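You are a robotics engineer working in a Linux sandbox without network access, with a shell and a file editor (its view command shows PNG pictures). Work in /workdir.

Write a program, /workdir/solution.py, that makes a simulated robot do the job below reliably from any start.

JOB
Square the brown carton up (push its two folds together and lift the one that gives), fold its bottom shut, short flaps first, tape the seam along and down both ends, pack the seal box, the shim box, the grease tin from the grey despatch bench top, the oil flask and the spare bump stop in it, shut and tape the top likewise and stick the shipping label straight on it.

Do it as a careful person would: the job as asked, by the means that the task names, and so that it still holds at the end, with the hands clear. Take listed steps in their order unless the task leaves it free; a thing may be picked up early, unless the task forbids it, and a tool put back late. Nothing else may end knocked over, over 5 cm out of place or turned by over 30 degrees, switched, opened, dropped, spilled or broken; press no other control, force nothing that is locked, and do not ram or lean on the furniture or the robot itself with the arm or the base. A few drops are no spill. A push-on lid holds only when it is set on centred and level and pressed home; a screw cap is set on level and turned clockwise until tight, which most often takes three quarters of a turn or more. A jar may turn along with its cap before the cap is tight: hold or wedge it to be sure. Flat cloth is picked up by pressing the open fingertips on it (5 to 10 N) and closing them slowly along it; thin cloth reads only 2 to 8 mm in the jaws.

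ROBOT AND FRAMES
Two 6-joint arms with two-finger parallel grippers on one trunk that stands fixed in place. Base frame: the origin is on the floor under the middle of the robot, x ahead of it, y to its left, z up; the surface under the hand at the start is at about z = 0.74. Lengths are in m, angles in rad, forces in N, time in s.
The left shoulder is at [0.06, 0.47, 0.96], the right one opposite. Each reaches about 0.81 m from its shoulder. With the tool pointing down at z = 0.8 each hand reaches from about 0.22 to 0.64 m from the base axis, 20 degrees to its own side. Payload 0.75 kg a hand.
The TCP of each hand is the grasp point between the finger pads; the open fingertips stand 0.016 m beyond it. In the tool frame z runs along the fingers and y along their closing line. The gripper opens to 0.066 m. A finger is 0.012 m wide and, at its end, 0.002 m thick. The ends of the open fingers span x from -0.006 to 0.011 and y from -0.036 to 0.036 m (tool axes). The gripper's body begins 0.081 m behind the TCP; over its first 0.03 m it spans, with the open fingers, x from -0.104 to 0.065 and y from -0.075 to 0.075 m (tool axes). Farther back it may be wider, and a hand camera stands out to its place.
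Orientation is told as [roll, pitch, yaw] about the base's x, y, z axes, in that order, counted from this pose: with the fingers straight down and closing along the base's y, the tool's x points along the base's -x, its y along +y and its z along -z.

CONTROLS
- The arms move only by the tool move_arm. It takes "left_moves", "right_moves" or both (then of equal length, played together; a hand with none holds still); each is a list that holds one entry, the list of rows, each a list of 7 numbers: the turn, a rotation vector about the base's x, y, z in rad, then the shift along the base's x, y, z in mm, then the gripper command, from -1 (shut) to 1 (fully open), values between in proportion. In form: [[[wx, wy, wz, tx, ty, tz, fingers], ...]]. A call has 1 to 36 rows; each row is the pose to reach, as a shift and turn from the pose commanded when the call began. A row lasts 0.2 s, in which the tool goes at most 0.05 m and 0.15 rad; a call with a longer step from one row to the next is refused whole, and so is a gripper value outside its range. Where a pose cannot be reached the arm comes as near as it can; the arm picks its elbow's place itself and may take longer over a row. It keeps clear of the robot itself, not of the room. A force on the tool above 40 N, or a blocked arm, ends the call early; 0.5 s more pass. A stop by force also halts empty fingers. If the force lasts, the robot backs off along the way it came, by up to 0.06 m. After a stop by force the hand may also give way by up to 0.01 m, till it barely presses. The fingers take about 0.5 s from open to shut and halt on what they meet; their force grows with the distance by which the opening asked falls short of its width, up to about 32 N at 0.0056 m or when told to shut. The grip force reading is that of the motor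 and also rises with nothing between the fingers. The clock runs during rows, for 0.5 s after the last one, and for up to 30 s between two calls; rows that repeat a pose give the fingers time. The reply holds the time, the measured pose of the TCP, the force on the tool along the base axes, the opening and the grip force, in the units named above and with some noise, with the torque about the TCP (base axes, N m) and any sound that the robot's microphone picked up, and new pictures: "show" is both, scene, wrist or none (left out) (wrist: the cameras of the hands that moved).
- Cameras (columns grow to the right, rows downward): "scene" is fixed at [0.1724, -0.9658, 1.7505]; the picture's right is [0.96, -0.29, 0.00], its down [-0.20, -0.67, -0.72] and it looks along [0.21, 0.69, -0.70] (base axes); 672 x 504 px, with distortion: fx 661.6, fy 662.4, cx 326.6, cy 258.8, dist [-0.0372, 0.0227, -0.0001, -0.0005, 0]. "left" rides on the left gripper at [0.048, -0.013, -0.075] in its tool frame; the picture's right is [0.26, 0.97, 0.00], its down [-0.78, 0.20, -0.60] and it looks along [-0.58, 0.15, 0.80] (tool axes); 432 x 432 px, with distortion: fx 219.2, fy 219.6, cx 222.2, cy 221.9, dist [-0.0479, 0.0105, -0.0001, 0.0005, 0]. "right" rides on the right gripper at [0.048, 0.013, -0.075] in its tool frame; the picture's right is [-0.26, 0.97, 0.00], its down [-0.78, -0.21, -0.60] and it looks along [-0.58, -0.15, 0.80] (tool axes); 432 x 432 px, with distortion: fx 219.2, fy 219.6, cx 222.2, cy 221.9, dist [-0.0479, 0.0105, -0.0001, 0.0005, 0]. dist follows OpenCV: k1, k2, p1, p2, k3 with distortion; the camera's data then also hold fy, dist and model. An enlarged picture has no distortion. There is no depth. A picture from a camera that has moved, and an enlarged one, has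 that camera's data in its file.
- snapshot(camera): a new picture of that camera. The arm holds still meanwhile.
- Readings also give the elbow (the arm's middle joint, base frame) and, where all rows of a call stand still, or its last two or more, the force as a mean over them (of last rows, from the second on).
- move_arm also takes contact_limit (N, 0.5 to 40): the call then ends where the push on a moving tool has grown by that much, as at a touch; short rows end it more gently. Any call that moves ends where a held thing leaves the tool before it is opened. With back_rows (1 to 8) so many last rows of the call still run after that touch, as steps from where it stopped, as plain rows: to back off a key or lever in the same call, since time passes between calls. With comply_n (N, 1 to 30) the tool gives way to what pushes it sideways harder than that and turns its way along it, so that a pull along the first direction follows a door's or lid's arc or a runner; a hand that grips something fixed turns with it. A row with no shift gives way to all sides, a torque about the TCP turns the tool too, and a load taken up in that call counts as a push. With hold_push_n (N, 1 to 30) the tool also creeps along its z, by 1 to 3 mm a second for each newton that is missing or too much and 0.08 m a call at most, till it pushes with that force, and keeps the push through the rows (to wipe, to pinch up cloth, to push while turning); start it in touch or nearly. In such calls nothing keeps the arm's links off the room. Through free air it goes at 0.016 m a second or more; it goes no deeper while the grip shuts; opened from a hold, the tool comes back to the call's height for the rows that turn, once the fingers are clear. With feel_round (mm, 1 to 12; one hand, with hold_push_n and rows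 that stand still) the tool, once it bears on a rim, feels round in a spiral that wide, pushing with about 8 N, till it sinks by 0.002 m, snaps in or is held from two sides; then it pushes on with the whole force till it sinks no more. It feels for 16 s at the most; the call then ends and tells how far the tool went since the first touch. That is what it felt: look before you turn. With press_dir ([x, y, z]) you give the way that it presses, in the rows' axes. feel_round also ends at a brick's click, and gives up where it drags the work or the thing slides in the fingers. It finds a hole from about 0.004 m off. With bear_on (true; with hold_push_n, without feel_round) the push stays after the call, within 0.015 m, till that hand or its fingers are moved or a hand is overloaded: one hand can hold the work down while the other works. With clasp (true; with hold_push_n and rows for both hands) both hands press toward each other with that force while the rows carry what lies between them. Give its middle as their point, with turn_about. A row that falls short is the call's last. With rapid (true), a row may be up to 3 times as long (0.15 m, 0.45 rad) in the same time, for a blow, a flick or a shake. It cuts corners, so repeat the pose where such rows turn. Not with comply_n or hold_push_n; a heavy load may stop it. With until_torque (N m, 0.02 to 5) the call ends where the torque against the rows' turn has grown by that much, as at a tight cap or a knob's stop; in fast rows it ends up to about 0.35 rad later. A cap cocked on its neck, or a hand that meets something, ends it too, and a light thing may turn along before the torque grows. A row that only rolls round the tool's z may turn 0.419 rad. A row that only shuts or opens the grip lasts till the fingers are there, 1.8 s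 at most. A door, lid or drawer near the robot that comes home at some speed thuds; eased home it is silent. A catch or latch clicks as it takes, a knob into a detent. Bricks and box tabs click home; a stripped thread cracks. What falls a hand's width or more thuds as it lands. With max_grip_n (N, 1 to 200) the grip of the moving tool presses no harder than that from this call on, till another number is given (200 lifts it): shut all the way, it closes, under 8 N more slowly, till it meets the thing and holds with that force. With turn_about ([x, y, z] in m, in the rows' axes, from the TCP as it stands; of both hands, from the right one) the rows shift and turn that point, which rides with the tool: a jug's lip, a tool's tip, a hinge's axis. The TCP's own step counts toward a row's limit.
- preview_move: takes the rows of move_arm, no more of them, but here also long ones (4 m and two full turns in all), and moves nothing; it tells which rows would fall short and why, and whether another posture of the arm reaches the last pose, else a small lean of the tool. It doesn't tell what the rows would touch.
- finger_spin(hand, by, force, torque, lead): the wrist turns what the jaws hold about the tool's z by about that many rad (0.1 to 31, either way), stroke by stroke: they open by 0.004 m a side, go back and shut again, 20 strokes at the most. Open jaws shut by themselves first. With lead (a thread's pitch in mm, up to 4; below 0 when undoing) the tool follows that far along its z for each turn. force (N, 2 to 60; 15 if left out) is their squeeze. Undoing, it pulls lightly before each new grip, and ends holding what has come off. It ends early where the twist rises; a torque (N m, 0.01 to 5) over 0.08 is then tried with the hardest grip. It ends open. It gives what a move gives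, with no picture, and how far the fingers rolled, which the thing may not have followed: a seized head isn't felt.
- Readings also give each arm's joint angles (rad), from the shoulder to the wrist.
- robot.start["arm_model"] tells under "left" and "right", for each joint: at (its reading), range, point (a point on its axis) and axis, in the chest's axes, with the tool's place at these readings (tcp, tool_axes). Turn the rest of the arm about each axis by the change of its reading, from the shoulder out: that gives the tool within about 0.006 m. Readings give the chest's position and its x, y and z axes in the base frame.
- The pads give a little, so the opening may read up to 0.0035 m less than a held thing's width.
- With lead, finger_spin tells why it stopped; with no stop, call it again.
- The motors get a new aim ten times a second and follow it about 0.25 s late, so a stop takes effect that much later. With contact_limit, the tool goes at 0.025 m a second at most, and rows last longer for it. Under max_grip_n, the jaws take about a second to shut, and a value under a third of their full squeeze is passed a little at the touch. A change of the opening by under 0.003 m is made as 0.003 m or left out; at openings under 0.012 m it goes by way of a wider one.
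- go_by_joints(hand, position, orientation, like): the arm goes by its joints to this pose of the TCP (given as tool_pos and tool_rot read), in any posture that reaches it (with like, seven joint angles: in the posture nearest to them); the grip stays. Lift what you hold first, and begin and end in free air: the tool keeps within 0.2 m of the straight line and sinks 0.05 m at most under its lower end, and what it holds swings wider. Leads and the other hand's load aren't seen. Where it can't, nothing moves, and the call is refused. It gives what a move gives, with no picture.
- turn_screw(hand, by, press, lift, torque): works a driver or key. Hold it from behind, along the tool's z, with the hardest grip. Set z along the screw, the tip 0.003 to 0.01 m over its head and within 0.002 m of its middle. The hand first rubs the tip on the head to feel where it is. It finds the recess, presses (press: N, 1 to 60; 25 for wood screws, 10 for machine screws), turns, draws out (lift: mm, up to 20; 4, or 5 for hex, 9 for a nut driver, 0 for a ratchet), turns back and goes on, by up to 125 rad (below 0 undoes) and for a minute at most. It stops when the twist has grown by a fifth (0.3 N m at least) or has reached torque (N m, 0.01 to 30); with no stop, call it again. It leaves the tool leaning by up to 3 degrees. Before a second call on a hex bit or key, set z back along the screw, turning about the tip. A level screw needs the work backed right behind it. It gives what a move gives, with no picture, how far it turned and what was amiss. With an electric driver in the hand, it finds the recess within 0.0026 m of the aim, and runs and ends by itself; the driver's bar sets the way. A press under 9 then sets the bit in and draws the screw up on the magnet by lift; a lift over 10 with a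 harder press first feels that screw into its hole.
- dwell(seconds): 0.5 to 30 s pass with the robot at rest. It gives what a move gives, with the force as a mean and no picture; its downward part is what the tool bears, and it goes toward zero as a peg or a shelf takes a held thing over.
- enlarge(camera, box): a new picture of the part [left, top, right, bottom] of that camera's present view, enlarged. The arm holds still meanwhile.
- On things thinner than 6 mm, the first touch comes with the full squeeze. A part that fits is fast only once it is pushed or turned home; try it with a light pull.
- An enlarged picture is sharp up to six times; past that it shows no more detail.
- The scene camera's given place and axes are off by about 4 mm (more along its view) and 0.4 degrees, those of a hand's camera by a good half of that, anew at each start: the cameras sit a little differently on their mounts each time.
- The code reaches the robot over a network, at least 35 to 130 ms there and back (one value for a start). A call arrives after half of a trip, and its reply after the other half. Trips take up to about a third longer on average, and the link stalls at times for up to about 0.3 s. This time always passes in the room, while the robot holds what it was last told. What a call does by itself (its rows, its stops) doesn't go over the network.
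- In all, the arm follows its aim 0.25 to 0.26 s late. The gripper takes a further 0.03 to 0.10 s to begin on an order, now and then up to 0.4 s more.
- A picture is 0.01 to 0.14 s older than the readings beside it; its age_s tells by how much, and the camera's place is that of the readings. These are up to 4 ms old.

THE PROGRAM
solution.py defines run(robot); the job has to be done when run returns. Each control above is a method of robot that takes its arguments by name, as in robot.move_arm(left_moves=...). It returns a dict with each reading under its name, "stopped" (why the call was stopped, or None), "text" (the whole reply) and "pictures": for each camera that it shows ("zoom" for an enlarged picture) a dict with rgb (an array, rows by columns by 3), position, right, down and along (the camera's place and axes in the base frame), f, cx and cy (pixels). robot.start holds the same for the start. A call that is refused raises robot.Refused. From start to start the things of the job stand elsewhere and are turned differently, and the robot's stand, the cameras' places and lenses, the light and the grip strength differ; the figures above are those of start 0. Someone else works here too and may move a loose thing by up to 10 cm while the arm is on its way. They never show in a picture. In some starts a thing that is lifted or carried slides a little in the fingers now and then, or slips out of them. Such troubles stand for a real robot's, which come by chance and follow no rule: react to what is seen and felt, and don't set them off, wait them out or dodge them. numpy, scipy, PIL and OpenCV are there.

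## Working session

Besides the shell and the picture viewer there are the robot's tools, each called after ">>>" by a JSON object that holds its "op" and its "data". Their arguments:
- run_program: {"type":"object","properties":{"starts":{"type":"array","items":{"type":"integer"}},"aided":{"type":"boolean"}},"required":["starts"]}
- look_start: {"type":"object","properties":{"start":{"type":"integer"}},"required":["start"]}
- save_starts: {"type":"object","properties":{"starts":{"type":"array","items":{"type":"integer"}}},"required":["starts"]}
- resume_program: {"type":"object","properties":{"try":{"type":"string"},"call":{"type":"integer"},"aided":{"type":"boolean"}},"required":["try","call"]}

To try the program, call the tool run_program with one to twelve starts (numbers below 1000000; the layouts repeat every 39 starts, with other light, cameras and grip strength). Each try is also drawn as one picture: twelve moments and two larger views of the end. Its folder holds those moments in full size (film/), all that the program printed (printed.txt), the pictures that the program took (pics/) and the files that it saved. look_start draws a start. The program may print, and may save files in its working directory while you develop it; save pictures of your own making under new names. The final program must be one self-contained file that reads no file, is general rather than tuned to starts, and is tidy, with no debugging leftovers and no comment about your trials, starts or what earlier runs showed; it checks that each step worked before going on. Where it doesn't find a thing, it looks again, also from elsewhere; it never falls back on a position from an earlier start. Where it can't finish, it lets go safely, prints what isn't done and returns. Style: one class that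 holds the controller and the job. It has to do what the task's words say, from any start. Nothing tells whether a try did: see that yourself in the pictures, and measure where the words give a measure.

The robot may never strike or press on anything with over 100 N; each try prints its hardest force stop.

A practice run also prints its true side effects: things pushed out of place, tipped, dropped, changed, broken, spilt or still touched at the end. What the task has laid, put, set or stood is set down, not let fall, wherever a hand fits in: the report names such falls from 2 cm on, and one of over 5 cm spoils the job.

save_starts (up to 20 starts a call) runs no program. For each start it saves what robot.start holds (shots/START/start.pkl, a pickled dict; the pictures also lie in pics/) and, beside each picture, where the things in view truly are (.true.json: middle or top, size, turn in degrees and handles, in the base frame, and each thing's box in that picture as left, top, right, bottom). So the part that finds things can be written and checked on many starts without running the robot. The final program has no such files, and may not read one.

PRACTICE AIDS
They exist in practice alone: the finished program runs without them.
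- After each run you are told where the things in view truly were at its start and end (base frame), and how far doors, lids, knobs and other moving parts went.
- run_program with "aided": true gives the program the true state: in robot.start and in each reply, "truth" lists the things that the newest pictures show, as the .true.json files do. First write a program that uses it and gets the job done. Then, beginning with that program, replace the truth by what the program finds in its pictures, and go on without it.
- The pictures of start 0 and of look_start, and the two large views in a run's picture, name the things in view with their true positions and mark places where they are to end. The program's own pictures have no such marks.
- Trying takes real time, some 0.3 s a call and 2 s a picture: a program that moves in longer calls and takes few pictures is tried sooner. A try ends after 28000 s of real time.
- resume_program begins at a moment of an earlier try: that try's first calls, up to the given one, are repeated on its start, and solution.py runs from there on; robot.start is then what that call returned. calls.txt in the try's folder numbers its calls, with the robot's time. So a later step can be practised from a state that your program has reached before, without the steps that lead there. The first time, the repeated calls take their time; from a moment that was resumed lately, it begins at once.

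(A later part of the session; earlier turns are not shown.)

```bash
cd /workdir; cat src/c_motion.py src/d_look.py
```

```text
class Packer:
    """Moves the two arms, looks through the cameras and does the job."""

    def __init__(self, robot):
        self.robot = robot
        self.state = dict(robot.start)
        self.errors = {camera: np.zeros(18) for camera in CAMERAS}
        self.way = {hand: np.zeros(6) for hand in SIDE}
        self.grip = {hand: 1.0 for hand in SIDE}
        self.goal = {hand: self.tool(hand) for hand in SIDE}
        self.aim, self.command, self.places, self.held = {}, {}, {}, {}
        self.upset = self.barred = False
        self.blocks = {"bench": (pose([0.7, 0, 0.37]), [0.48, 2, 0.37]), "stand": (pose([-0.2, 0, 0.415]), [0.383, 0.61, 0.415]),
                       "board": board(pose([0.53, -0.15, TABLE]), 0.45), "unseen": (pose([0.45, -0.2, TABLE]), [0.3, 0.7, 0.085])}
        self.blocks.update({hand + " shoulder": (pose(shoulder(hand) - 0.04 * Z), [0.055, 0.055, 0.09]) for hand in SIDE})
        self.rest_free(SIDE)
        self.mount = {hand: inverse(self.reading(hand)) @ camera_pose(robot.start["pictures"][hand]) for hand in SIDE}
        self.grey = {camera: np.float32([140, 145, 155]) for camera in CAMERAS}

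    # ------------------------------------------------------------ readings

    def call(self, name, **arguments):
        reply = getattr(self.robot, name)(**arguments)
        self.state.update(reply)
        return reply

    def reading(self, hand):
        turn = Rotation.from_euler("xyz", self.state[hand + "_tool_rot"]).as_matrix()
        return pose(self.state[hand + "_tool_pos"], turn @ TOOL_DOWN)

    def joints(self, hand):
        return joints_for(hand, self.reading(hand))[0]

    def tool(self, hand):
        """Where the tool truly is."""
        return true_pose(hand, self.errors[hand], self.joints(hand))

    def posture(self, hand, frame, near=np.zeros(6)):
        """Joint readings at which the tool is truly at frame, and their margin."""
        errors = self.errors[hand]
        joints, margin = joints_for(hand, inverse(arm_foot(hand, errors)) @ frame, near)
        return joints - errors[:6], margin

    def solve(self, hand, frame, near):
        joints, margin = self.posture(hand, frame, near)
        if margin < -0.1:
            raise Trouble(f"the {hand} arm cannot reach {frame[:3, 3].round(2)}")
        return joints

    # ------------------------------------------------------------ moving

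    def rest_free(self, hands):
        """These hands touch nothing, so their readings tell where their commands lie."""
        for hand in hands:
            self.aim[hand] = self.joints(hand)
            self.command[hand] = forward(hand, self.aim[hand] + lag(hand, self.aim[hand], self.way[hand]))

    def play(self, rows, grip, **options):
        """Sends the arms through rows of joint angles."""
        self.grip.update(grip or {})
        for first in range(0, len(next(iter(rows.values()))), 36):
            moves = {}
            for hand in rows:
                start, steps = self.command[hand], []
                for joints in rows[hand][first:first + 36]:
                    self.way[hand] = np.clip(self.way[hand] + (joints - self.aim[hand]) / 0.002, -1, 1)
                    step = difference(self.command[hand], forward(hand, joints + lag(hand, joints, self.way[hand])))
                    step /= max(1, np.linalg.norm(step[:3]) / 0.049, np.linalg.norm(step[3:]) / 0.148)
                    self.aim[hand], self.command[hand] = joints, nudged(self.command[hand], step)
                    step = difference(start, self.command[hand])
                    steps.append(np.r_[step[3:], 1000 * step[:3], self.grip[hand]].tolist())
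                moves[hand + "_moves"] = [steps]
            reply = self.call("move_arm", **moves, **options)
            if reply["stopped"]:
                for hand in SIDE:
                    self.aim[hand], self.command[hand] = self.joints(hand), self.reading(hand)
                    self.goal[hand] = self.tool(hand)
                raise Trouble(f"a move was stopped ({reply['stopped']})")
            self.rest_free([hand for hand in rows if f"{hand} hand out of reach" in reply["text"]])

    def move(self, speed=0.15, spin=0.6, grip=None, rest=1, free=(), options=None, **paths):
        """Takes each named hand along straight lines through its pose or poses, both in step.

        The hands in free touch nothing at the end.
        """
        paths = {hand: list(np.reshape(path, (-1, 4, 4))) for hand, path in paths.items()}
        legs = max([1] + [len(path) for path in paths.values()])
        for hand in grip or {}:
            paths.setdefault(hand, [self.goal[hand]] * legs)
        times, routes, rows = np.full(legs, 1e-3), {}, {}
        for hand, path in paths.items():
            routes[hand] = [true_pose(hand, self.errors[hand], self.aim[hand])] + path
            steps = np.array([difference(a, b) for a, b in zip(routes[hand], path)])
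            times = np.max([times, np.linalg.norm(steps[:, :3], axis=1) / speed,
                            np.linalg.norm(steps[:, 3:], axis=1) / spin], axis=0)
        clock = np.linspace(0, times.sum(), int(times.sum() / 0.2) + 2)[1:]
        marks = np.r_[np.interp(clock, np.r_[0, np.cumsum(times)], np.arange(legs + 1)), [legs] * rest]
        for hand, route in routes.items():
            joints, rows[hand] = self.aim[hand], []
            for mark in marks:
                leg = min(int(mark), legs - 1)
                joints = self.solve(hand, blend(route[leg], route[leg + 1], mark - leg), joints)
                rows[hand].append(joints)
        self.goal.update({hand: path[-1] for hand, path in paths.items()})
        self.play(rows, grip, **(options or {}))
        self.rest_free(free)

    def swing(self, grip=None, **targets):
        """Takes each named hand through free air by its joints to its pose."""
        ends, count = {}, 1
        self.goal.update(targets)
        for hand, frame in targets.items():
            start, end = self.aim[hand], self.solve(hand, frame, np.zeros(6))
            way = [forward(hand, joints) for joints in np.linspace(start, end, 11)]
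            steps = np.array([difference(a, b) for a, b in zip(way, way[1:])])
            count = max(count, 10 * np.linalg.norm(steps[:, :3], axis=1).max() / 0.045,
                        10 * np.linalg.norm(steps[:, 3:], axis=1).max() / 0.14, np.abs(end - start).max() / 0.2)
            ends[hand] = start, end
        rows = {hand: [*np.linspace(start, end, int(count) + 2)[1:], end] for hand, (start, end) in ends.items()}
        self.play(rows, grip)
        self.rest_free(targets)

    def balls(self, hand, joints):
        """Middles and radii of balls that cover an arm and what it holds."""
        load = []
        if hand in self.held:
            name, frame = self.held[hand]
            load = [[*apply(frame, ball[:3]), ball[3]] for ball in thing_balls(name)]
        middles, radii = arm_balls(hand, joints + self.errors[hand][:6], 0.033 * (self.grip[hand] + 1), load)
        return apply(arm_foot(hand, self.errors[hand]), middles), radii

    def clearance(self, hand, joints, other):
        """The gap between an arm and anything known on the bench or the other arm, at these joint angles of both."""
        middles, radii = self.balls(hand, joints)
        others, sizes = self.balls(OTHER[hand], other)
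        gaps = np.linalg.norm(middles[:, None] - others, axis=2).T - sizes[:, None] - 0.02
        return (np.vstack([gaps] + [block_gap(block, middles) for block in self.blocks.values()]) - radii).min()

    def travel(self, grip=None, margin=0.025, **targets):
        """Takes each named hand straight up, over whatever lies between, and straight down to its pose."""
        starts, ends = {}, {}
        ways = {hand: np.linspace(self.aim[hand], self.solve(hand, targets[hand], np.zeros(6)) if hand in targets else self.aim[hand], 15)
                for hand in SIDE}
        for hand, target in targets.items():
            best = None
            for up, down in sorted(np.ndindex(6, 6), key=sum):
                start = leaned(hand, shifted(self.goal[hand], 0.05 * up * Z)) if up else self.goal[hand]
                end = leaned(hand, shifted(target, 0.05 * down * Z)) if down else target
                if min(room(hand, [start]) if up else 0, room(hand, [end, target])) < -0.05:
                    continue
                way = np.linspace(self.solve(hand, start, self.aim[hand]), self.solve(hand, end, np.zeros(6)), 15)
                gaps = np.array([self.clearance(hand, *both) for both in zip(way, ways[OTHER[hand]])])
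                short = (np.minimum(margin, np.minimum(gaps[0] + RAMP, gaps[-1] + RAMP[::-1])) - gaps).max()
                if best is None or short < best[0]:
                    best = short, start, end, way
                if short <= 0:
                    break
            if best is None or best[0] > margin:
                raise Trouble(f"the {hand} hand has no free way to {target[:3, 3].round(2)}")
            _, starts[hand], ends[hand], ways[hand] = best
        if any(starts[hand] is not self.goal[hand] for hand in targets):
            self.move(free=targets, speed=0.2, rest=0, **starts)
        self.swing(grip, **ends)
        if any(ends[hand] is not targets[hand] for hand in targets):
            self.move(free=targets, **targets)

    def offset(self, hand):
        """Where the tool is, counted from its goal."""
        return (self.tool(hand) - self.goal[hand])[:3, 3]

    def settle(self, *hands):
        """Brings hands that touch nothing exactly to their goals."""
        for _ in range(2):
            off = [hand for hand in hands if np.linalg.norm(self.offset(hand)) > 0.002]
            if off:
                self.move(free=off, **{hand: self.goal[hand] for hand in off})

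    def back_off(self, hand, distance):
        return leaned(hand, self.goal[hand] @ pose(-distance * Z))

    def raised(self, hand, height):
        return leaned(hand, shifted(self.goal[hand], height * Z))

    def span(self):
        """The distance between the two hands' fingertips."""
        return np.linalg.norm(apply(self.tool("left"), FINGERTIP) - apply(self.tool("right"), FINGERTIP))

    def opening(self, hand):
        return self.state[hand + "_opening"]

    # ------------------------------------------------------------ looking

    def picture(self, camera, box=None):
        """A view through a camera, with the parts that the arms hide marked as not known."""
        if camera in SIDE:
            self.call("dwell", seconds=0.5)
        if box is None:
            reply = self.call("snapshot", camera=camera)
        else:
            reply = self.call("enlarge", camera=camera, box=[int(edge) for edge in box])
        picture = next(iter(reply["pictures"].values()))
        lens, rgb = straighten(picture)
        view = dict(lens=lens, camera=camera, mount=camera_pose(picture))
        if camera in SIDE:
            view.update(joints=self.joints(camera), mount=inverse(self.reading(camera)) @ view["mount"])
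        eye, hidden = self.eye(view), np.zeros(rgb.shape[:2], np.uint8)
        grey = bench_colour(view, eye, rgb)
        self.grey[camera] = self.grey[camera] if grey is None else grey
        view.update(colour_maps(rgb / self.grey[camera]))
        for hand in SIDE:
            if hand == camera:
                for side in (-1, 1):
                    finger = (FINGER_HULL + self.opening(hand) / 2 * Y) * [1, side, 1]
                    fill_hull(hidden, project(view, inverse(self.tool(hand)) @ eye, finger))
                continue
            for middle, radius in zip(*arm_balls(hand, self.joints(hand), self.opening(hand))):
                depth = (middle - eye[:3, 3]) @ eye[:3, 2]
                if depth > 0.02:
                    size = (radius + 0.015) / depth * view["lens"][0, 0]
                    cv2.circle(hidden, np.clip(project(view, eye, middle), -9000, 9000).astype(int).tolist(), int(size), 1, -1)
        hidden &= (view["value"] < 0.7) & (view["tape"] < 0.5)
        view["known"] = 1 - cv2.dilate(hidden, np.ones((5, 5))).astype(np.float32)
        return view

    def eye(self, view, errors=None):
        """Where the view's camera truly was."""
        camera = view["camera"]
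        errors = (errors or self.errors)[camera]
        mount = nudged(view["mount"], errors[12:])
        return true_pose(camera, errors, view["joints"]) @ mount if camera in SIDE else mount

    def above(self, views, names, height, low, high, step):
        return from_above(views, [self.eye(view) for view in views], names, height, low, high, step)

    def facing(self, hand, place, target, roll=0.0):
        """Tool pose with the hand's camera at place and target in the part of its picture that the fingers leave free."""
        mount = self.mount[hand]
        sight = axes(mount[:3, :3] @ [0, -0.4, 1], X)
        home = unit((shoulder(hand) - place) * [1, 1, 0])
        turn = axes(np.asarray(target) - place, rot(Z * roll) @ home - 0.3 * Z) @ sight.T
        return pose(place - turn @ mount[:3, 3], turn)

    def viewpoints(self, hand, target, places, rolls=(0, 0.6, -0.6, 1.2, -1.2), other=None):
        """Those poses for a look at target from these places that the arm can take in free air."""
        other = self.aim[OTHER[hand]] if other is None else joints_for(OTHER[hand], other)[0]
        for place in places:
            for roll in rolls:
                frame = self.facing(hand, np.array(place, float), target, roll)
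                joints, margin = joints_for(hand, frame)
                if margin > 0.12 and self.clearance(hand, joints, other) > 0.035:
                    yield frame

    def look(self, hand, target, places):
        """A view of target from the first of these places that the hand can get to, as a list."""
        for frame in self.viewpoints(hand, target, places):
            self.travel(grip={hand: 1}, **{hand: frame})
            return [self.picture(hand)]
        return []

    def withdraw(self, *hands):
        """Takes hands up and to their own sides."""
        self.travel(**{hand: pose([0.26, 0.36 * SIDE[hand] - 0.12, 1.06], TOOL_DOWN) for hand in hands})

    def overview(self):
        """Views that together show the whole bench."""
        views = []
        for hand, targets in (("right", [(0.42, -0.6), (0.48, -0.22)]), ("left", [(0.36, -0.04), (0.55, 0.2), (0.32, 0.28)])):
            for x, y in targets:
                places = [(x - back, y + SIDE[hand] * 0.04, z) for back in (0.06, 0.1, 0.15) for z in (1.14, 1.2)]
                views += self.look(hand, [x, y, TABLE], places)
            self.withdraw(hand)
        return views + [self.picture("scene")]

    def views_of(self, target, hands, turn=0.0):
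        """Views of target by these hands, each from its own side, and by the scene camera."""
        frames = {}
        for hand in hands:
            way = bearing(shoulder(hand) - target) + SIDE[hand] * turn
            places = [target + out * heading(way + aside) + up * Z
                      for out, up in ((0.25, 0.29), (0.29, 0.26), (0.19, 0.35)) for aside in (0, 0.4, -0.4)]
            for frame in islice(self.viewpoints(hand, target, places, other=frames.get(OTHER[hand])), 1):
                frames[hand] = frame
        if frames:
            self.travel(grip=dict.fromkeys(frames, 1), **frames)
        return [self.picture(camera) for camera in [*frames, "scene"]]

    def calibrate(self, views):
        """Finds the flat carton and, from views of it in many postures, how the arms and cameras truly stand."""
        views = list(views)
        maps, grid, _ = self.above(views, ["card"], TABLE + 0.007, (0.05, -0.75), (0.8, 0.25), 0.005)
        score, fold = match(maps, grid, BLANK, np.arange(-170, -9, 4) * DEG)
        if score < 0.4:
            raise Trouble("the flat carton was not found")
        middle, fold = fold[:3, 3], fold @ pose([-(LENGTH + WIDTH) / 2, 0, -0.007])
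        chance = np.random.default_rng(0)
        for hand in ("right", "left"):
            places = middle + chance.uniform([-0.28, -0.3, 0.22], [0.06, 0.36, 0.42], (150, 3))
            frames = list(self.viewpoints(hand, middle, places, (-1.3, -0.6, 0, 0.6, 1.3)))
            postures = np.array([joints_for(hand, frame)[0] for frame in frames]) * [2, 2, 2, 1, 1, 0.7]
            nearest, chosen = np.linalg.norm(postures - postures.mean(axis=0), axis=1), []
            for _ in range(7):
                chosen.append(nearest.argmax())
                nearest = np.minimum(nearest, np.linalg.norm(postures - postures[chosen[-1]], axis=1))
            for k in sorted(chosen, key=lambda k: postures[k, 5]):
                self.travel(**{hand: frames[k]})
                views.append(self.picture(hand))
            self.withdraw(hand)

        seen = {hand: np.r_[np.zeros(12), camera_shift([view for view in views if view["camera"] == hand]), 0, 0, 0] for hand in SIDE}

        def errors(x):
            return {"left": seen["left"] + x[4:22], "right": seen["right"] + x[22:40], "scene": np.r_[np.zeros(12), x[40:]]}

        def scene(x):
            corner = 2 * DEG + x[3]
            return carton_panels(lying(slid(fold, x), corner), corner), [self.eye(view, errors(x)) for view in views]

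        arm = [0.012] * 3 + [0.05] * 3 + [0.007] * 3 + [0.01] * 3 + [0.0005] * 3 + [0.005] * 3
        spread = [0.05, 0.05, 0.2, 0.004] + arm + arm + [0.005] * 3 + [0.007] * 3
        x, share = fit_outline(views, scene, spread, (0.06, 0.04, 0.02, 0.01, 0.005, 0.003, 0.002))
        if share < 0.5:
            raise Trouble("the cameras' views of the flat carton do not agree")
        self.errors = errors(x)
        self.goal = {hand: self.tool(hand) for hand in SIDE}
        self.note_carton(lying(slid(fold, x), 2 * DEG), 2 * DEG, np.zeros(8))

    def note_carton(self, frame, corner, flaps):
        self.carton, self.corner, self.flaps = grounded(frame, corner, flaps), corner, np.array(flaps)
        self.blocks["carton"], self.postures = carton_block(self.carton, corner, flaps), [self.carton]

    def locate(self, hands=SIDE, corner=0.1, flaps=0.05):
        """Looks where the carton is and how it is folded. Corner and flaps tell how unsure these angles are."""

        def fit(frame):
            def state(x):
                angles = self.corner + x[3], self.flaps + np.r_[x[4:], np.zeros(4)]
                return grounded(slid(frame, x), *angles), *angles

            x, share = fit_shape(views, [self.eye(view) for view in views], lambda x: carton_panels(*state(x)), ("card", "tape"), spread)
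            return share, state(x)

        for turn in (0, 0.6, -0.5):
            views = self.views_of(self.carton[:3, 3], hands, turn)
            spread = np.r_[0.03, 0.03, 0.15, corner, np.broadcast_to(flaps, 4)] * (1 + 3 * abs(turn))
            share, found = max(map(fit, self.postures), key=lambda result: result[0])
            if share > 0.45:
                self.note_carton(*found)
                return share
        raise Trouble("the carton was not found in the shape that it should have")

    def find_near(self, name, views, place, within=0.13, degrees=180, least=0.52):
        """Finds a thing near a place and heading, first roughly and then closely, and notes where it is."""
        length, width, height, pattern = THINGS[name]
        for size, step, turns in ((length + 0.02 + within, 0.003, np.arange(-degrees, degrees + 1, 10)), (length + 0.02, 0.0012, np.arange(-10, 11))):
            maps, grid, _ = self.above(views, {part[0] for part in pattern}, TABLE + height, place[:2, 3] - size, place[:2, 3] + size, step)
            score, place = match(maps, grid, pattern, [0] if length == width else bearing(place[:, 0]) + turns * DEG)
        if score < least:
            return None
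        self.places[name] = shifted(place, -height * Z)
        self.blocks[name] = thing_block(name, self.places[name])
        return self.places[name]

    def spot(self, name, views=None):
        """Looks for a thing from close by and from the side where it was last, else at its likeliest place on the bench."""
        for again in (False, True):
            if again or name not in self.places:
                middle = pose([0.45, -0.55 if name == "tape gun" else 0, TABLE])
                if self.find_near(name, self.overview() if again or not views else views, middle, 0.45, least=0.25) is None:
                    continue
            target = apply(self.places[name], THINGS[name][2] * Z)
            hand = min(SIDE, key=lambda hand: np.linalg.norm(target - shoulder(hand)) - 0.03 * SIDE[hand])
            way = bearing(shoulder(hand) - target)
            for aside, nearest, height in ((0, 0.04, 0.25), (1.2, 0.13, 0.3), (-1.2, 0.13, 0.3)):
                places = [target + (nearest + out) * heading(way + aside) + height * Z for out in (0, 0.04, 0.08, 0.13, 0.18, -0.09)]
                if self.find_near(name, self.look(hand, target, places), self.places[name]) is not None:
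                    return self.places[name]
        raise Trouble(f"the {name} was not found")
```

```bash
cd /workdir; cat src/e_bench.py
```

```text
    # ------------------------------------------------------------ the bench and the places for the work

    def survey(self):
        """Finds the carton, the bench's edges, the leaflet's board and everything else."""
        views = self.overview()
        self.calibrate(views)
        maps, grid, _ = self.above(views, ["card", "grey", "light"], TABLE, (0.12, -0.6), (0.85, 0.6), 0.004)
        top, step = np.maximum(maps["card"], maps["grey"]), [1, 1, 1, -1, -1, -1]
        self.near_edge = grid[np.convolve(top[:70, 25:200].mean(axis=1), step, "valid").argmax() + 3, 0, 0]
        self.left_edge = grid[0, np.convolve(top[50:120, 190:].mean(axis=0), step, "valid").argmin() + 193, 1]
        foot = match({name: maps[name][90:, :225] for name in maps}, grid[90:, :225], BOARD, np.arange(-15, 16, 2) * DEG)[1]
        self.blocks["board"] = board(foot, 0.215)
        for name in THINGS:
            if self.find_near(name, views, pose([0.45, -0.6 if name == "tape gun" else 0.1, TABLE]), 0.35) is None:
                self.spot(name, views)
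        del self.blocks["unseen"]

    def fitness(self, needs, names):
        """The least gap between the work and these blocks, or the arms' least margin, in m and up to 0.02."""
        middles, radii, margin = needs
        return min([margin / 7, 0.02] + [(block_gap(self.blocks[name], middles) - radii).min() for name in names])

    def best_place(self, places, work):
        """The first of the places where the work has room and is within reach, else the one that comes nearest to it."""
        best = -np.inf, None
        for place in places:
            fitness = self.fitness(work(place), ("label", "tape gun", "board", "stand"))
            if fitness > best[0] + 0.001:
                best = fitness, place
            if fitness >= 0.02:
                break
        return best[1]

    def suits(self, work, place, planned, slack):
        """Whether a place near the planned one is about as good for the work."""
        names = set(self.blocks) - {"bench", "carton"}
        near = np.abs(difference(place, planned) * [1, 1, 0, 0, 0, 0.2]).max() < 0.025 + 2 * slack
        return near and self.fitness(work(place), names) > self.fitness(work(planned), names) - slack

    def places_near(self, x, y, degrees, height, turns):
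        """Frames on the bench about a wanted one, nearest first."""
        steps = product((0, 0.02, 0.04, -0.02), np.arange(-0.18, 0.07, 0.02), turns)
        steps = sorted(steps, key=lambda step: np.linalg.norm(np.array(step) * [1.3, 1, 0.003]))
        return [standing(x + dx, y + dy, (degrees + turn) * DEG, height) for dx, dy, turn in steps]

    def plan(self):
        """Chooses the places for squaring, taping and packing, and notes what part of the bench they take."""
        edge = self.near_edge
        self.fold_place = self.best_place(self.places_near(max(0.37, edge + 0.11), 0.04, -90, 0, (0, 8, -8, 16, -16)), squaring)
        self.work_place = self.best_place(self.places_near(max(0.35, edge + 0.12), -0.1, -38, ON_END, (0, 8, -8, -16)), taping)
        self.pack_place = self.best_place(self.places_near(max(0.35, edge + 0.13), -0.05, -75, ON_END, (0, 6, -8, -16)), packing)
        stood = standing_up(lying(self.fold_place, np.pi / 2))[0][-1]
        points = [carton_points(lying(fold, 0.03), 0.03) for fold in self.drag_way(self.fold_place)]
        points += [carton_points(blend(*ends, share)) for ends in ((stood, self.work_place), (self.pack_place, self.work_place))
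                   for share in (0, 0.3, 0.6)]
        needs = squaring(self.fold_place), taping(self.work_place), packing(self.pack_place), sweep([], points)
        middles, radii = (np.concatenate([need[k] for need in needs]) for k in (0, 1))
        low = middles[:, 2] - radii < TABLE + 0.05
        self.taken = middles[low, :2], radii[low]

    def spare_room(self, name, place):
        """How far an item at this place is from the part of the bench that the work takes."""
        middles, radii = self.taken
        frame, half = thing_block(name, place)
        return (block_gap((frame, half), np.c_[middles, np.full(len(radii), frame[2, 3])]) - radii).min()

    # ------------------------------------------------------------ items

    def merit(self, hand, frame, blocks):
        """How well a hand can get to a pose among blocks: its least gap or joint margin, in m, up to 12 mm."""
        joints, margin = self.posture(hand, frame)
        if margin < 0.05:
            return -1
        middles, radii = arm_balls(hand, joints_for(hand, frame)[0])
        gap = min((block_gap(block, middles) - radii).min() for block in blocks)
        over = min(self.posture(hand, way, joints)[1] for way in (frame @ pose(-0.04 * Z), leaned(hand, shifted(frame, 0.06 * Z))))
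        return min(gap, (margin - 0.05) / 24, over / 5, 0.012) if over > 0 else -1

    def around(self, name, **instead):
        """The blocks round a thing; the hands' fingertips may come down to the bench and to flat card."""
        blocks = {**self.blocks, **instead}
        return [(shifted(frame, -0.01 * Z), half) if other == "bench" or other == "carton" and min(half) < 0.01 else (frame, half)
                for other, (frame, half) in blocks.items() if other != name]

    def grasps(self, name, hand, place, leans, blocks):
        """Usable tool poses round an item at this place, the most fitting first."""
        length, width, height, _ = THINGS[name]
        middle = np.array([-0.008 * (name == "oil flask"), 0, height / 2])
        home = bearing(place[:3, 3] - shoulder(hand)) - bearing(place[:, 0])
        turns = home + np.arange(0, 360, 20) * DEG if length == width else np.array([0, np.pi])
        found = []
        for lean, tilt, turn in product(leans, (0, 12, -12) if length != width else [0], turns):
            grasp = pose(middle, rot(Z * turn) @ hand_axes(lean, tilt)) @ pose(-FINGERTIP)
            merit = self.merit(hand, place @ grasp, blocks)
            if merit > -0.002:
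                found.append((merit - 2e-4 * (abs(lean - leans[0]) + abs(tilt)) - 1e-3 * abs(wrap(turn - home)), grasp))
        return [grasp for _, grasp in sorted(found, key=lambda entry: -entry[0])]

    def packing_grasps(self, name, place, offsets=(0, 10, -10, 20, -20)):
        """Grasps by which an item can be set level into the carton when that stands ready for packing."""
        blocks = self.around(name, carton=carton_block(self.pack_place, np.pi / 2, np.r_[OPEN, SHUT]))
        return self.grasps(name, "left", place, SLOTS[name][1] + np.array(offsets), blocks)

    def unmoved(self, name, hand):
        """Whether the hand's camera shows a thing about where it was; if not, it is looked for."""
        place = self.places[name]
        if self.find_near(name, [self.picture(hand)], place, 0.02, 10, 0.38) is None:
            self.spot(name)
            return False
        return np.abs(difference(place, self.places[name]) * [1, 1, 0, 0, 0, 0.07]).max() < 0.009

    def pick(self, name, hand, choose, force):
        """Grips a thing by the grasp that choose gives for its place, with looks on the way down."""
        for _ in range(5):
            grasp = choose(self.places[name])
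            self.travel(grip={hand: 1}, **{hand: leaned(hand, self.places[name] @ grasp @ pose(-0.09 * Z))})
            if self.unmoved(name, hand):
                self.move(free=[hand], **{hand: self.places[name] @ grasp @ pose(-0.04 * Z)})
                self.settle(hand)
                if self.unmoved(name, hand):
                    break
        else:
            raise Trouble(f"the {name} is not where it was seen")
        self.move(speed=0.05, **{hand: [self.places[name] @ grasp @ pose(-back * Z) for back in (0.035, 0)]})
        if self.offset(hand)[2] > 0.008:
            raise Trouble(f"a finger came down on the {name}")
        self.move(grip={hand: -1}, rest=7, options={"max_grip_n": force})
        self.held[hand] = name, inverse(self.tool(hand)) @ self.places[name]
        del self.blocks[name]

    def holds(self, hand):
        """Whether the jaws stand at the width of what they should hold."""
        name = self.held[hand][0]
        return -0.011 < self.opening(hand) - (0.022 if name == "tape gun" else 2 * THINGS[name][1]) < 0.005

    def take_item(self, name, hand, choose):
        """Picks an item up, after a look at how it sits between the fingers."""
        self.pick(name, hand, choose, 10)
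        meant = self.held[hand][1]
        place = self.find_near(name, [self.picture(hand)], self.places[name], 0.02, 20, 0.42)
        self.blocks.pop(name, None)
        if place is not None:
            self.held[hand] = name, inverse(self.tool(hand)) @ place
        if not self.holds(hand) or np.linalg.norm((self.held[hand][1] - meant)[:3, 3]) > 0.015:
            self.release(hand)
            raise Trouble(f"the {name} was not gripped properly")
        self.move(speed=0.1, free=[hand], **{hand: self.raised(hand, 0.07)})

    def release(self, hand, gap=0.008):
        """Opens the jaws a little, and notes where the thing now stands."""
        name, frame = self.held.pop(hand)
        place = self.tool(hand) @ frame
        self.places[name] = standing(*place[:2, 3], bearing(place[:, 0]), 0)
        self.blocks[name] = thing_block(name, self.places[name])
        self.move(grip={hand: min(1.0, (self.opening(hand) + gap + 0.002) / 0.033 - 1)}, rest=3)

    def set_down(self, hand, place):
        """Sets what the hand holds down on the bench."""
        name, frame = self.held[hand]
        target = shifted(place @ inverse(frame), 0.001 * Z)
        self.travel(**{hand: leaned(hand, shifted(target, 0.07 * Z))})
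        self.move(free=[hand], **{hand: shifted(target, 0.02 * Z)})
        self.move(speed=0.02, **{hand: target})
        if not self.holds(hand):
            raise Trouble(f"the {name} slipped out")
        self.release(hand, 0.016)
        self.move(free=[hand], speed=0.1, **{hand: [self.back_off(hand, 0.04), leaned(hand, shifted(self.back_off(hand, 0.04), 0.05 * Z))]})

    def ready(self, name, place):
        return self.spare_room(name, place) > 0.015 and len(self.packing_grasps(name, place)) > 0

    def parking(self, name, hand, grasp, final=True):
        """A free place for an item held by this grasp: out of the work's way if final, else just nearer to the left arm."""
        size, blocks = THINGS[name][0], self.around(name)
        spots = level_grid((max(self.near_edge, 0.2) + size + 0.01, -0.2), (0.66, self.left_edge - size - 0.005), 0.02, TABLE).reshape(-1, 3)
        others = [block for other, block in self.blocks.items() if other not in (name, "bench")]
        free = np.min([block_gap(block, spots + 0.01 * Z) for block in others], axis=0) - size
        away = (np.linalg.norm(spots[:, None, :2] - self.taken[0], axis=2) - self.taken[1]).min(axis=1) - size
        far = np.linalg.norm((spots - shoulder("left"))[:, :2], axis=1)
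        now = np.linalg.norm((self.places[name][:3, 3] - shoulder("left"))[:2])
        usable = (free > 0.012) & (away > 0.005 if final else far < now - 0.06)
        worth = np.minimum(free, 0.035) + final * np.minimum(away, 0.04) - (0.1 if final else 1) * np.abs(far - 0.35)
        for k in sorted(np.nonzero(usable)[0], key=lambda k: -worth[k])[:60]:
            home = bearing(spots[k] - shoulder(hand)) - bearing(-grasp[:, 0])
            for turn in (0, 0.7, -0.7, 1.5, -1.5, 2.3, -2.3):
                place = standing(*spots[k, :2], home + turn, 0)
                if self.merit(hand, place @ grasp, blocks) > 0.006 and (not final or self.ready(name, place)):
                    return place
        return None

    def park(self, name):
        """Moves an item out of the work's way, or at least towards the left arm."""
        self.spot(name)
        if self.ready(name, self.places[name]):
            return
        lean = SLOTS[name][1]
        for final, (hand, leans) in product((True, False), (("left", [max(lean, 0), 10, 25, 40, 50, -20]), ("right", [45, 30, 15, 0]))):
            for grasp in self.grasps(name, hand, self.places[name], leans, self.around(name))[:4]:
                place = self.parking(name, hand, grasp, final)
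                if place is not None:
                    self.withdraw(OTHER[hand])
                    self.take_item(name, hand, lambda seen: self.checked(name, hand, seen, grasp))
                    return self.set_down(hand, place)
        self.draw_out(name)

    def draw_out(self, name):
        """Draws an item that is hemmed in or too far off a little way over the bench, by a fingertip on its top."""
        place, balls = self.places[name], np.array(thing_balls(name))
        others = [block for other, block in self.blocks.items() if other not in (name, "bench")]

        def worth(step):
            middles = apply(place, balls[:, :3]) + np.array([0.2, 0.5, 1])[:, None, None] * step
            gaps = np.min([block_gap(block, middles) - balls[:, 3] for block in others], axis=(0, 2))
            inside = min(middles[-1, :, 0].min() - self.near_edge, self.left_edge - middles[-1, :, 1].max()) - 0.035
            return np.minimum(gaps, 0.03).sum() + 10 * min(inside, 0) - 0.2 * np.linalg.norm(middles[-1].mean(axis=0) - shoulder("left"))

        step = max((0.05 * heading(angle) for angle in np.arange(0, 360, 15) * DEG), key=worth)
        top = apply(place, (THINGS[name][2] + 0.001) * Z)
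        for hand, dip, aside in product(SIDE, (80, 65, 50), (0, 0.6, -0.6)):
            touch = tip_pose(top, slope(heading(bearing(top - shoulder(hand)) + aside), dip * DEG), -Z)
            if min(self.merit(hand, frame, self.around(name)) for frame in (touch, shifted(touch, step))) > 0:
                self.withdraw(OTHER[hand])
                self.press_along(grip=-1, **{hand: [touch, shifted(touch, step)]})
                self.places[name] = shifted(place, step)
                self.spot(name)
                return
        raise Trouble(f"there is no way to move the {name} aside")

    def checked(self, name, hand, place, grasp):
        if self.merit(hand, place @ grasp, self.around(name)) < -0.006:
            raise Trouble(f"the {name} cannot be gripped as planned")
        return grasp

    def clear_bench(self):
        """Moves aside the items that are in the work's way or that could not be packed from where they are."""
        for _ in range(4):
            names = [name for name in SLOTS if not self.ready(name, self.places[name])]
            for name in sorted(names, key=lambda name: -self.places[name][1, 3]):
                with suppress(Trouble):
                    self.attempt(self.park, name, tries=1)
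        for name in SLOTS:
            if self.spare_room(name, self.places[name]) < 0:
                raise Trouble(f"the {name} is still in the way")
```

```bash
cd /workdir; cat src/f_carton.py
```

```text
    # ------------------------------------------------------------ squaring the carton

    def left_fold(self):
        return self.carton @ inverse(lying(np.eye(4), self.corner))

    def drag_way(self, aim):
        """The flat carton's way to where its left fold shall lie: turning early or late, as keeps it clear of things."""
        middle = pose([(LENGTH + WIDTH) / 2, 0, 0])
        start = self.left_fold() @ middle
        change = difference(start, aim @ middle)
        ways = [[nudged(start, change * np.repeat([share**early, share ** (1 / early)], 3)) @ inverse(middle)
                 for share in np.linspace(0, 1, 9)] for early in (1, 2, 0.5)]

        def crowding(way):
            points = np.concatenate([carton_points(lying(fold, 0), 0) for fold in way])
            return sum(np.maximum(0.015 - block_gap(self.blocks[name], points), 0).sum() for name in ("tape gun", "label", "board"))

        return min(ways, key=crowding)

    def press_along(self, grip=1, **paths):
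        """Presses the fingertips on a thing and draws it along their paths, leading on by as much as the soft arms trail."""
        press = {"hold_push_n": 3}
        self.travel(grip=dict.fromkeys(paths, grip), **{hand: leaned(hand, shifted(path[0], 0.04 * Z)) for hand, path in paths.items()})
        self.move(speed=0.05, free=paths, **{hand: shifted(path[0], 0.006 * Z) for hand, path in paths.items()})
        self.move(speed=0.015, rest=10, options=press, **{hand: path[0] for hand, path in paths.items()})
        first = {hand: self.offset(hand) for hand in paths}
        self.move(speed=0.06, spin=0.3, options=press, **{hand: path[1:] for hand, path in paths.items()})
        self.move(speed=0.04, options=press, **{hand: [shifted(path[-1], (first[hand] - self.offset(hand)) * [1, 1, 0]), path[-1]]
                                                for hand, path in paths.items()})
        self.move(free=paths, **{hand: self.raised(hand, 0.06) for hand in paths})

    def drag(self):
        """Slides the flat carton to the place for squaring, with both hands if the left one reaches it."""
        aim = self.fold_place
        for slack in (0.006, 0.008, 0.012, 0.016, 0.02):
            if self.suits(squaring, self.left_fold(), self.fold_place, slack):
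                return
            way = self.drag_way(aim)
            paths = {hand: [on_blank(hand, fold) for fold in way] for hand in SIDE}
            if min(-frame[2, 2] for frame in paths["left"]) < np.sin(55 * DEG):
                paths = {"right": [on_blank("right", fold, 0.21) for fold in way]}
                self.withdraw("left")
            self.press_along(**paths)
            self.note_carton(lying(way[-1], self.corner), self.corner, self.flaps)
            self.locate(corner=0.02, flaps=0.01)
            aim = beyond(aim, self.left_fold(), self.fold_place)
        raise Trouble("the flat carton could not be slid to its place")

    def open_blank(self, force):
        """Pushes the two folds together and lifts the right one, until the walls stay a little open."""
        fold = self.left_fold()
        steep = max(range(55, 69), key=lambda dip: dip - 1e3 * max(0.12 - self.posture("left", at_left_fold(fold, 0, 0, dip * DEG))[1], 0))

        def folds(degrees, push, gap=0.0, lift=0.0):
            dip, down = np.interp(degrees, [30, 70], [steep, 51]) * DEG, (lift == 0) * 3 * Z
            return dict(left=pressed("left", at_left_fold(fold, -gap, lift, dip), push * fold[:3, 0] - 2 * down),
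                        right=pressed("right", at_right_fold(fold, degrees * DEG, gap, lift), -push * fold[:3, 0] - (degrees == 0) * down))

        self.travel(grip={"left": 1, "right": 1}, **folds(0, 0, 0.01, 0.06))
        self.move(free=SIDE, **folds(0, 0, 0.01, 0.012))
        self.settle(*SIDE)
        self.move(speed=0.015, **folds(0, 0, 0.01))
        self.move(speed=0.03, **folds(0, 8))
        flat = self.span()
        for degrees, share in ((5, 0.9), (8, 1), (18, 0.8), (30, 0.6)):
            self.move(speed=0.04, **folds(degrees, share * force))
        opened = self.span() < flat - 0.008
        for degrees, push in ((45, 6), (60, 4.5), (75, 3.5)) if opened else ():
            self.move(speed=0.05, **folds(degrees, push))
        end = 25 * opened
        self.move(speed=0.06, **folds(end, 0, 0, 0.002))
        self.move(speed=0.1, free=SIDE, **folds(end, 0, 0.03, 0.03))
        self.note_carton(lying(fold, (2 + 16 * opened) * DEG), (2 + 16 * opened) * DEG, self.flaps)
        self.locate(corner=0.2, flaps=0.02)

    def overbend(self):
        """Pushes the walls over, well past square, so that they spring back to about square."""
        fold, rest, dip = self.left_fold(), self.corner / DEG, 51 * DEG

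        def arc(start, end, rise=0.0):
            return [hooked(fold, degrees * DEG, np.interp(degrees, [55, 92, 135], [0.006, -0.008, -0.022]),
                           np.interp(degrees, [30, 70, 88, 135], [0.003, 0, -0.012, -0.009]) + rise * (135 - degrees) / 45)
                    for degrees in np.linspace(start, end, 8)[1:]]

        self.travel(grip={"left": 1, "right": 1}, left=at_left_fold(fold, -0.02, 0.04, dip), right=hooked(fold, self.corner, -0.02, 0.05))
        self.move(free=SIDE, left=at_left_fold(fold, -0.012, 0.008, dip), right=hooked(fold, self.corner, -0.02))
        self.move(speed=0.015, left=[at_left_fold(fold, x, 0, dip) for x in (-0.008, 0.002)],
                  right=[hooked(fold, self.corner, push) for push in (-0.01, 0.004)])
        self.move(speed=0.08, right=arc(rest, 92))
        self.move(free=["left"], left=[at_left_fold(fold, x, z, dip) for x, z in ((-0.02, 0.008), (-0.07, 0.08), (-0.14, 0.18))])
        self.move(speed=0.06, right=arc(92, 135))
        self.call("dwell", seconds=10)
        self.move(speed=0.08, right=arc(135, 90, 0.024))
        self.move(free=["right"], right=hooked(fold, 90 * DEG, -0.05, 0.07))
        self.note_carton(lying(fold, np.pi / 2), np.pi / 2, self.flaps)
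        self.locate(corner=0.25, flaps=0.02)

    def square(self):
        for force in (14, 18, 14, 22):
            if self.corner < 10 * DEG:
                self.drag()
                self.open_blank(force)
            if 10 * DEG <= self.corner < 68 * DEG:
                self.overbend()
            if self.corner >= 68 * DEG:
                return
        raise Trouble("the carton does not stay square")

    # ------------------------------------------------------------ carrying the carton between both hands

    def clasping(self, hand, way, spot):
        """The hand's roll and tilts along the carton's way that keep it best within reach and clear of things."""
        tilts, best = np.linspace(-28, 28, 17) * DEG, (np.inf,)
        blocks = [block for name, block in self.blocks.items() if name != "carton"]
        for roll in (1, -1):
            costs, paths, before = np.zeros(len(tilts)), [[] for _ in tilts], None
            for k, frame in enumerate(way):
                gap = 0.025 if k in (0, len(way) - 1) else 0.0
                joints, margins = map(np.array, zip(*[joints_for(hand, at_end_wall(hand, frame, spot, tilt, gap, roll)) for tilt in tilts]))
                middles, radii = map(np.array, zip(*[arm_balls(hand, angles) for angles in joints]))
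                clear = np.min([block_gap(block, middles) - radii for block in blocks], axis=(0, 2))
                own = block_gap(carton_block(frame, np.pi / 2, self.flaps), middles + gap * SIDE[hand] * frame[:3, 0]) - radii
                steps = np.zeros((len(tilts), len(tilts))) if before is None else ((joints[:, None] - before) ** 2).sum(axis=2)
                steps = steps**2 + costs + 20 * (tilts[:, None] - tilts) ** 2
                costs = steps.min(axis=1) + 100 * np.maximum(0.3 - margins, 0) ** 2 + 2e4 * np.maximum(0.025 - clear, 0) ** 2
                costs += 4 * tilts**2
                costs += 5e4 * np.maximum(0.006 - own[radii > 0.015].reshape(len(tilts), -1).min(axis=1), 0) ** 2
                paths, before = [paths[j] + [tilt] for j, tilt in zip(steps.argmin(axis=1), tilts)], joints
            best = min(best, (costs.min(), roll, paths[costs.argmin()]))
        return best[1:]

    def carry(self, way, spot):
        """Takes the carton along the way, clasped at three points of its end walls; the hand that stands squarer is shut."""
        grips = {hand: self.clasping(hand, way, spot) for hand in SIDE}
        shut = min(SIDE, key=lambda hand: np.abs(grips[hand][1]).max())
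        clasp = dict(hold_push_n=6, clasp=True)

        def hands(part, gap=0.0, force=0.0, skew=0.0):
            return {hand: np.array([pressed(hand, at_end_wall(hand, frame, spot + skew * spot[1] * X, tilt, gap + 0.033 * abs(skew), roll),
                                            force * SIDE[hand] * frame[:3, 0])
                                    for frame, tilt in zip(way, tilts)])[part] for hand, (roll, tilts) in grips.items()}

        def check():
            if abs(self.span() - LENGTH - 0.01) > 0.02:
                raise Trouble("the carton is not between the hands")

        skew = 1 / np.tan(self.corner)
        self.travel(grip={shut: -1, OTHER[shut]: 1}, **hands(0, 0.024, 0, skew))
        self.move(free=SIDE, **hands(0, 0.01, 0, skew))
        self.move(speed=0.02, rest=0, **hands(0, 0.002, 0, skew))
        self.move(speed=0.02, rest=0, **hands(0, 0, 8, skew / 2))
        self.move(rest=10, options=clasp, **hands(0, 0, 8))
        check()
        self.postures = list({round(frame[2, 2]): frame for frame in way if np.abs(frame[2, :3]).max() > 0.999}.values())
        self.blocks["carton"] = pose([*way[-1][:2, 3], TABLE]), np.array([0.17, 0.17, 0.27])
        self.move(speed=0.1, spin=0.5, rest=0, options=clasp, **hands(slice(1, -1), 0, 8))
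        self.move(speed=0.02, options=clasp, **hands(-1, 0, 8))
        check()
        self.move(speed=0.06, free=SIDE, **hands(-1, 0.024))

    def stand_up(self):
        """Stands the squared carton on its top flaps."""
        if self.carton[2, 2] < 0.5:
            self.square()
            way, spot = standing_up(self.carton)
            self.carry(way, spot)
            self.note_carton(way[-1], (self.corner + np.pi / 2) / 2, self.flaps)
            self.locate(corner=0.15)

    def tow(self, way):
        """Draws the open carton over the bench by one of its long flaps."""
        angle = self.flaps[0]
        self.travel(grip={"left": 1, "right": 1}, **{hand: round_flap(hand, way[0], angle, 0.065) for hand in SIDE})
        self.move(speed=0.08, free=SIDE, **{hand: round_flap(hand, way[0], angle) for hand in SIDE})
        self.move(grip={"left": -1, "right": -1}, rest=6, options={"max_grip_n": 12})
        self.move(speed=0.06, spin=0.3, **{hand: [round_flap(hand, frame, angle) for frame in way[1:]] for hand in SIDE})
        self.move(grip={"left": 0, "right": 0}, rest=3)
        self.move(free=SIDE, **{hand: self.back_off(hand, 0.065) for hand in SIDE})

    def shift(self, work, place):
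        """Slides the standing carton to the place for some work, unless it stands well enough.

        Each further go aims beyond the place by as much as the last one fell short.
        """
        aim = place = shifted(place, (self.carton[2, 3] - place[2, 3]) * Z)
        for slack in (0.006, 0.009, 0.013, 0.02):
            if self.suits(work, self.carton, place, slack):
                return
            if 15 * DEG < self.flaps[0] < 75 * DEG:
                self.spread_long_flaps()
            way = [blend(self.carton, aim, share) for share in np.linspace(0, 1, 7)]
            if self.flaps[0] > 75 * DEG:
                self.press_along(**{hand: [on_lid(hand, frame) for frame in way] for hand in SIDE})
            else:
                self.tow(way)
            self.note_carton(place, self.corner, self.flaps)
            self.locate(flaps=0.03)
            aim = beyond(aim, self.carton, place)
        raise Trouble("the carton could not be set at its place")

    def turn_over(self):
        """Turns the carton from its open flaps onto its taped bottom."""
        if self.flaps[4] < 1:
            if self.carton[2, 2] > 0.5:
                self.shift(packing, self.pack_place)
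            way, spot = turning_over(self.carton, shifted(self.pack_place, -0.005 * X))
            turned = self.carton[2, 2] < -0.5
            if not turned:
                self.carry(way, spot)
            self.note_carton((self.carton if turned else way[-1]) @ pose(axes=rot(X * np.pi)), np.pi / 2, np.r_[OPEN, SHUT])
        self.locate(corner=0.03, flaps=0.1)
        self.withdraw("right")

    # ------------------------------------------------------------ folding the flaps

    def spread_long_flaps(self):
        """Bends both long flaps a little outward, since they bar the short ones if they lean in at all."""
        begin = np.clip(max(self.flaps[0], self.flaps[2]) / DEG + 22, 20, 65)

        def hands(*stations):
            return {hand: np.squeeze([inside_long_flap(hand, self.carton, *station) for station in stations]) for hand in SIDE}

        self.travel(grip={"left": -1, "right": -1}, **hands((begin, 0.05)))
        self.move(speed=0.08, free=SIDE, **hands((begin, 0)))
        self.move(speed=0.05, rest=12, **hands((0, 0), (-32, 0)))
        self.move(speed=0.08, free=SIDE, **hands((12, 0), (12, 0.05)))
        self.flaps[[0, 2]] = -12 * DEG
        self.locate(flaps=[0.1, 0.04, 0.1, 0.04])

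    def fold_short_flaps(self):
        """Holds both short flaps far down in the carton for a while, so that they spring back to about level."""
        if self.barred or max(self.flaps[0], self.flaps[2]) > (-6 if self.flaps[4] > 1 else 8) * DEG:
            self.spread_long_flaps()
        begin = min(self.flaps[1], self.flaps[3], 60 * DEG) / DEG

        def hands(angles, press=0.0):
            return {hand: [pressed(hand, on_short_flap(hand, self.carton, degrees, press), bending(2 + SIDE[hand], self.carton, degrees, begin))
                           for degrees in angles] for hand in SIDE}

        self.travel(grip={"left": -1, "right": -1}, **{hand: path[0] for hand, path in hands([begin], -0.025).items()})
        self.move(free=SIDE, **hands([begin], -0.012))
        self.move(speed=0.04, **hands(np.linspace(begin, begin + 28, 4)))
        reached = [apply(on_short_flap(hand, self.carton, begin + 28), FINGERTIP) for hand in SIDE]
        self.barred = self.span() - np.linalg.norm(reached[0] - reached[1]) > 0.024
        if self.barred:
            raise Trouble("the short flaps do not give")
        self.move(speed=0.06, **hands(np.linspace(begin + 28, 158, 14)))
        self.call("dwell", seconds=12)
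        self.move(speed=0.08, **{hand: [on_short_flap(hand, self.carton, degrees) for degrees in np.linspace(150, 70, 7)] for hand in SIDE})
        self.move(free=SIDE, **{hand: self.raised(hand, 0.08) for hand in SIDE})
        self.flaps[[1, 3]] = 87 * DEG
        self.locate(flaps=[0.05, 0.02, 0.05, 0.02])

    def fold_long_flaps(self):
        """Folds both long flaps down and leaves the left hand holding them."""
        carton, begin = self.carton, min(self.flaps[0], self.flaps[2]) / DEG

        def hands(angles, press):
            return {hand: [pressed(hand, on_long_flap(hand, carton, degrees, press), bending(1 + SIDE[hand], carton, degrees, begin) * [1, 1, 0])
                           for degrees in angles] for hand in SIDE}

        self.travel(grip={"left": 1, "right": -1}, **{hand: path[0] for hand, path in hands([begin], -0.025).items()})
        self.move(free=SIDE, **hands([begin], -0.012))
        self.move(speed=0.03, **hands(np.linspace(begin, max(begin, 45), 5), 0.004))
        self.move(speed=0.035, **hands(np.linspace(max(begin, 45), 90, 6), 0.004))
        self.move(speed=0.03, left=on_long_flap("left", carton, 90, 0.012))
        self.move(free=["right"], right=[self.back_off("right", 0.04), shifted(self.back_off("right", 0.1), 0.03 * Z)])
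        self.flaps[[0, 2]] = 45 * DEG
        if (self.tool("left") - on_long_flap("left", carton, 90))[2, 3] > 0.012:
            raise Trouble("the long flaps do not lie flat")
        self.note_carton(carton, self.corner, np.r_[SHUT, self.flaps[4:]])
```

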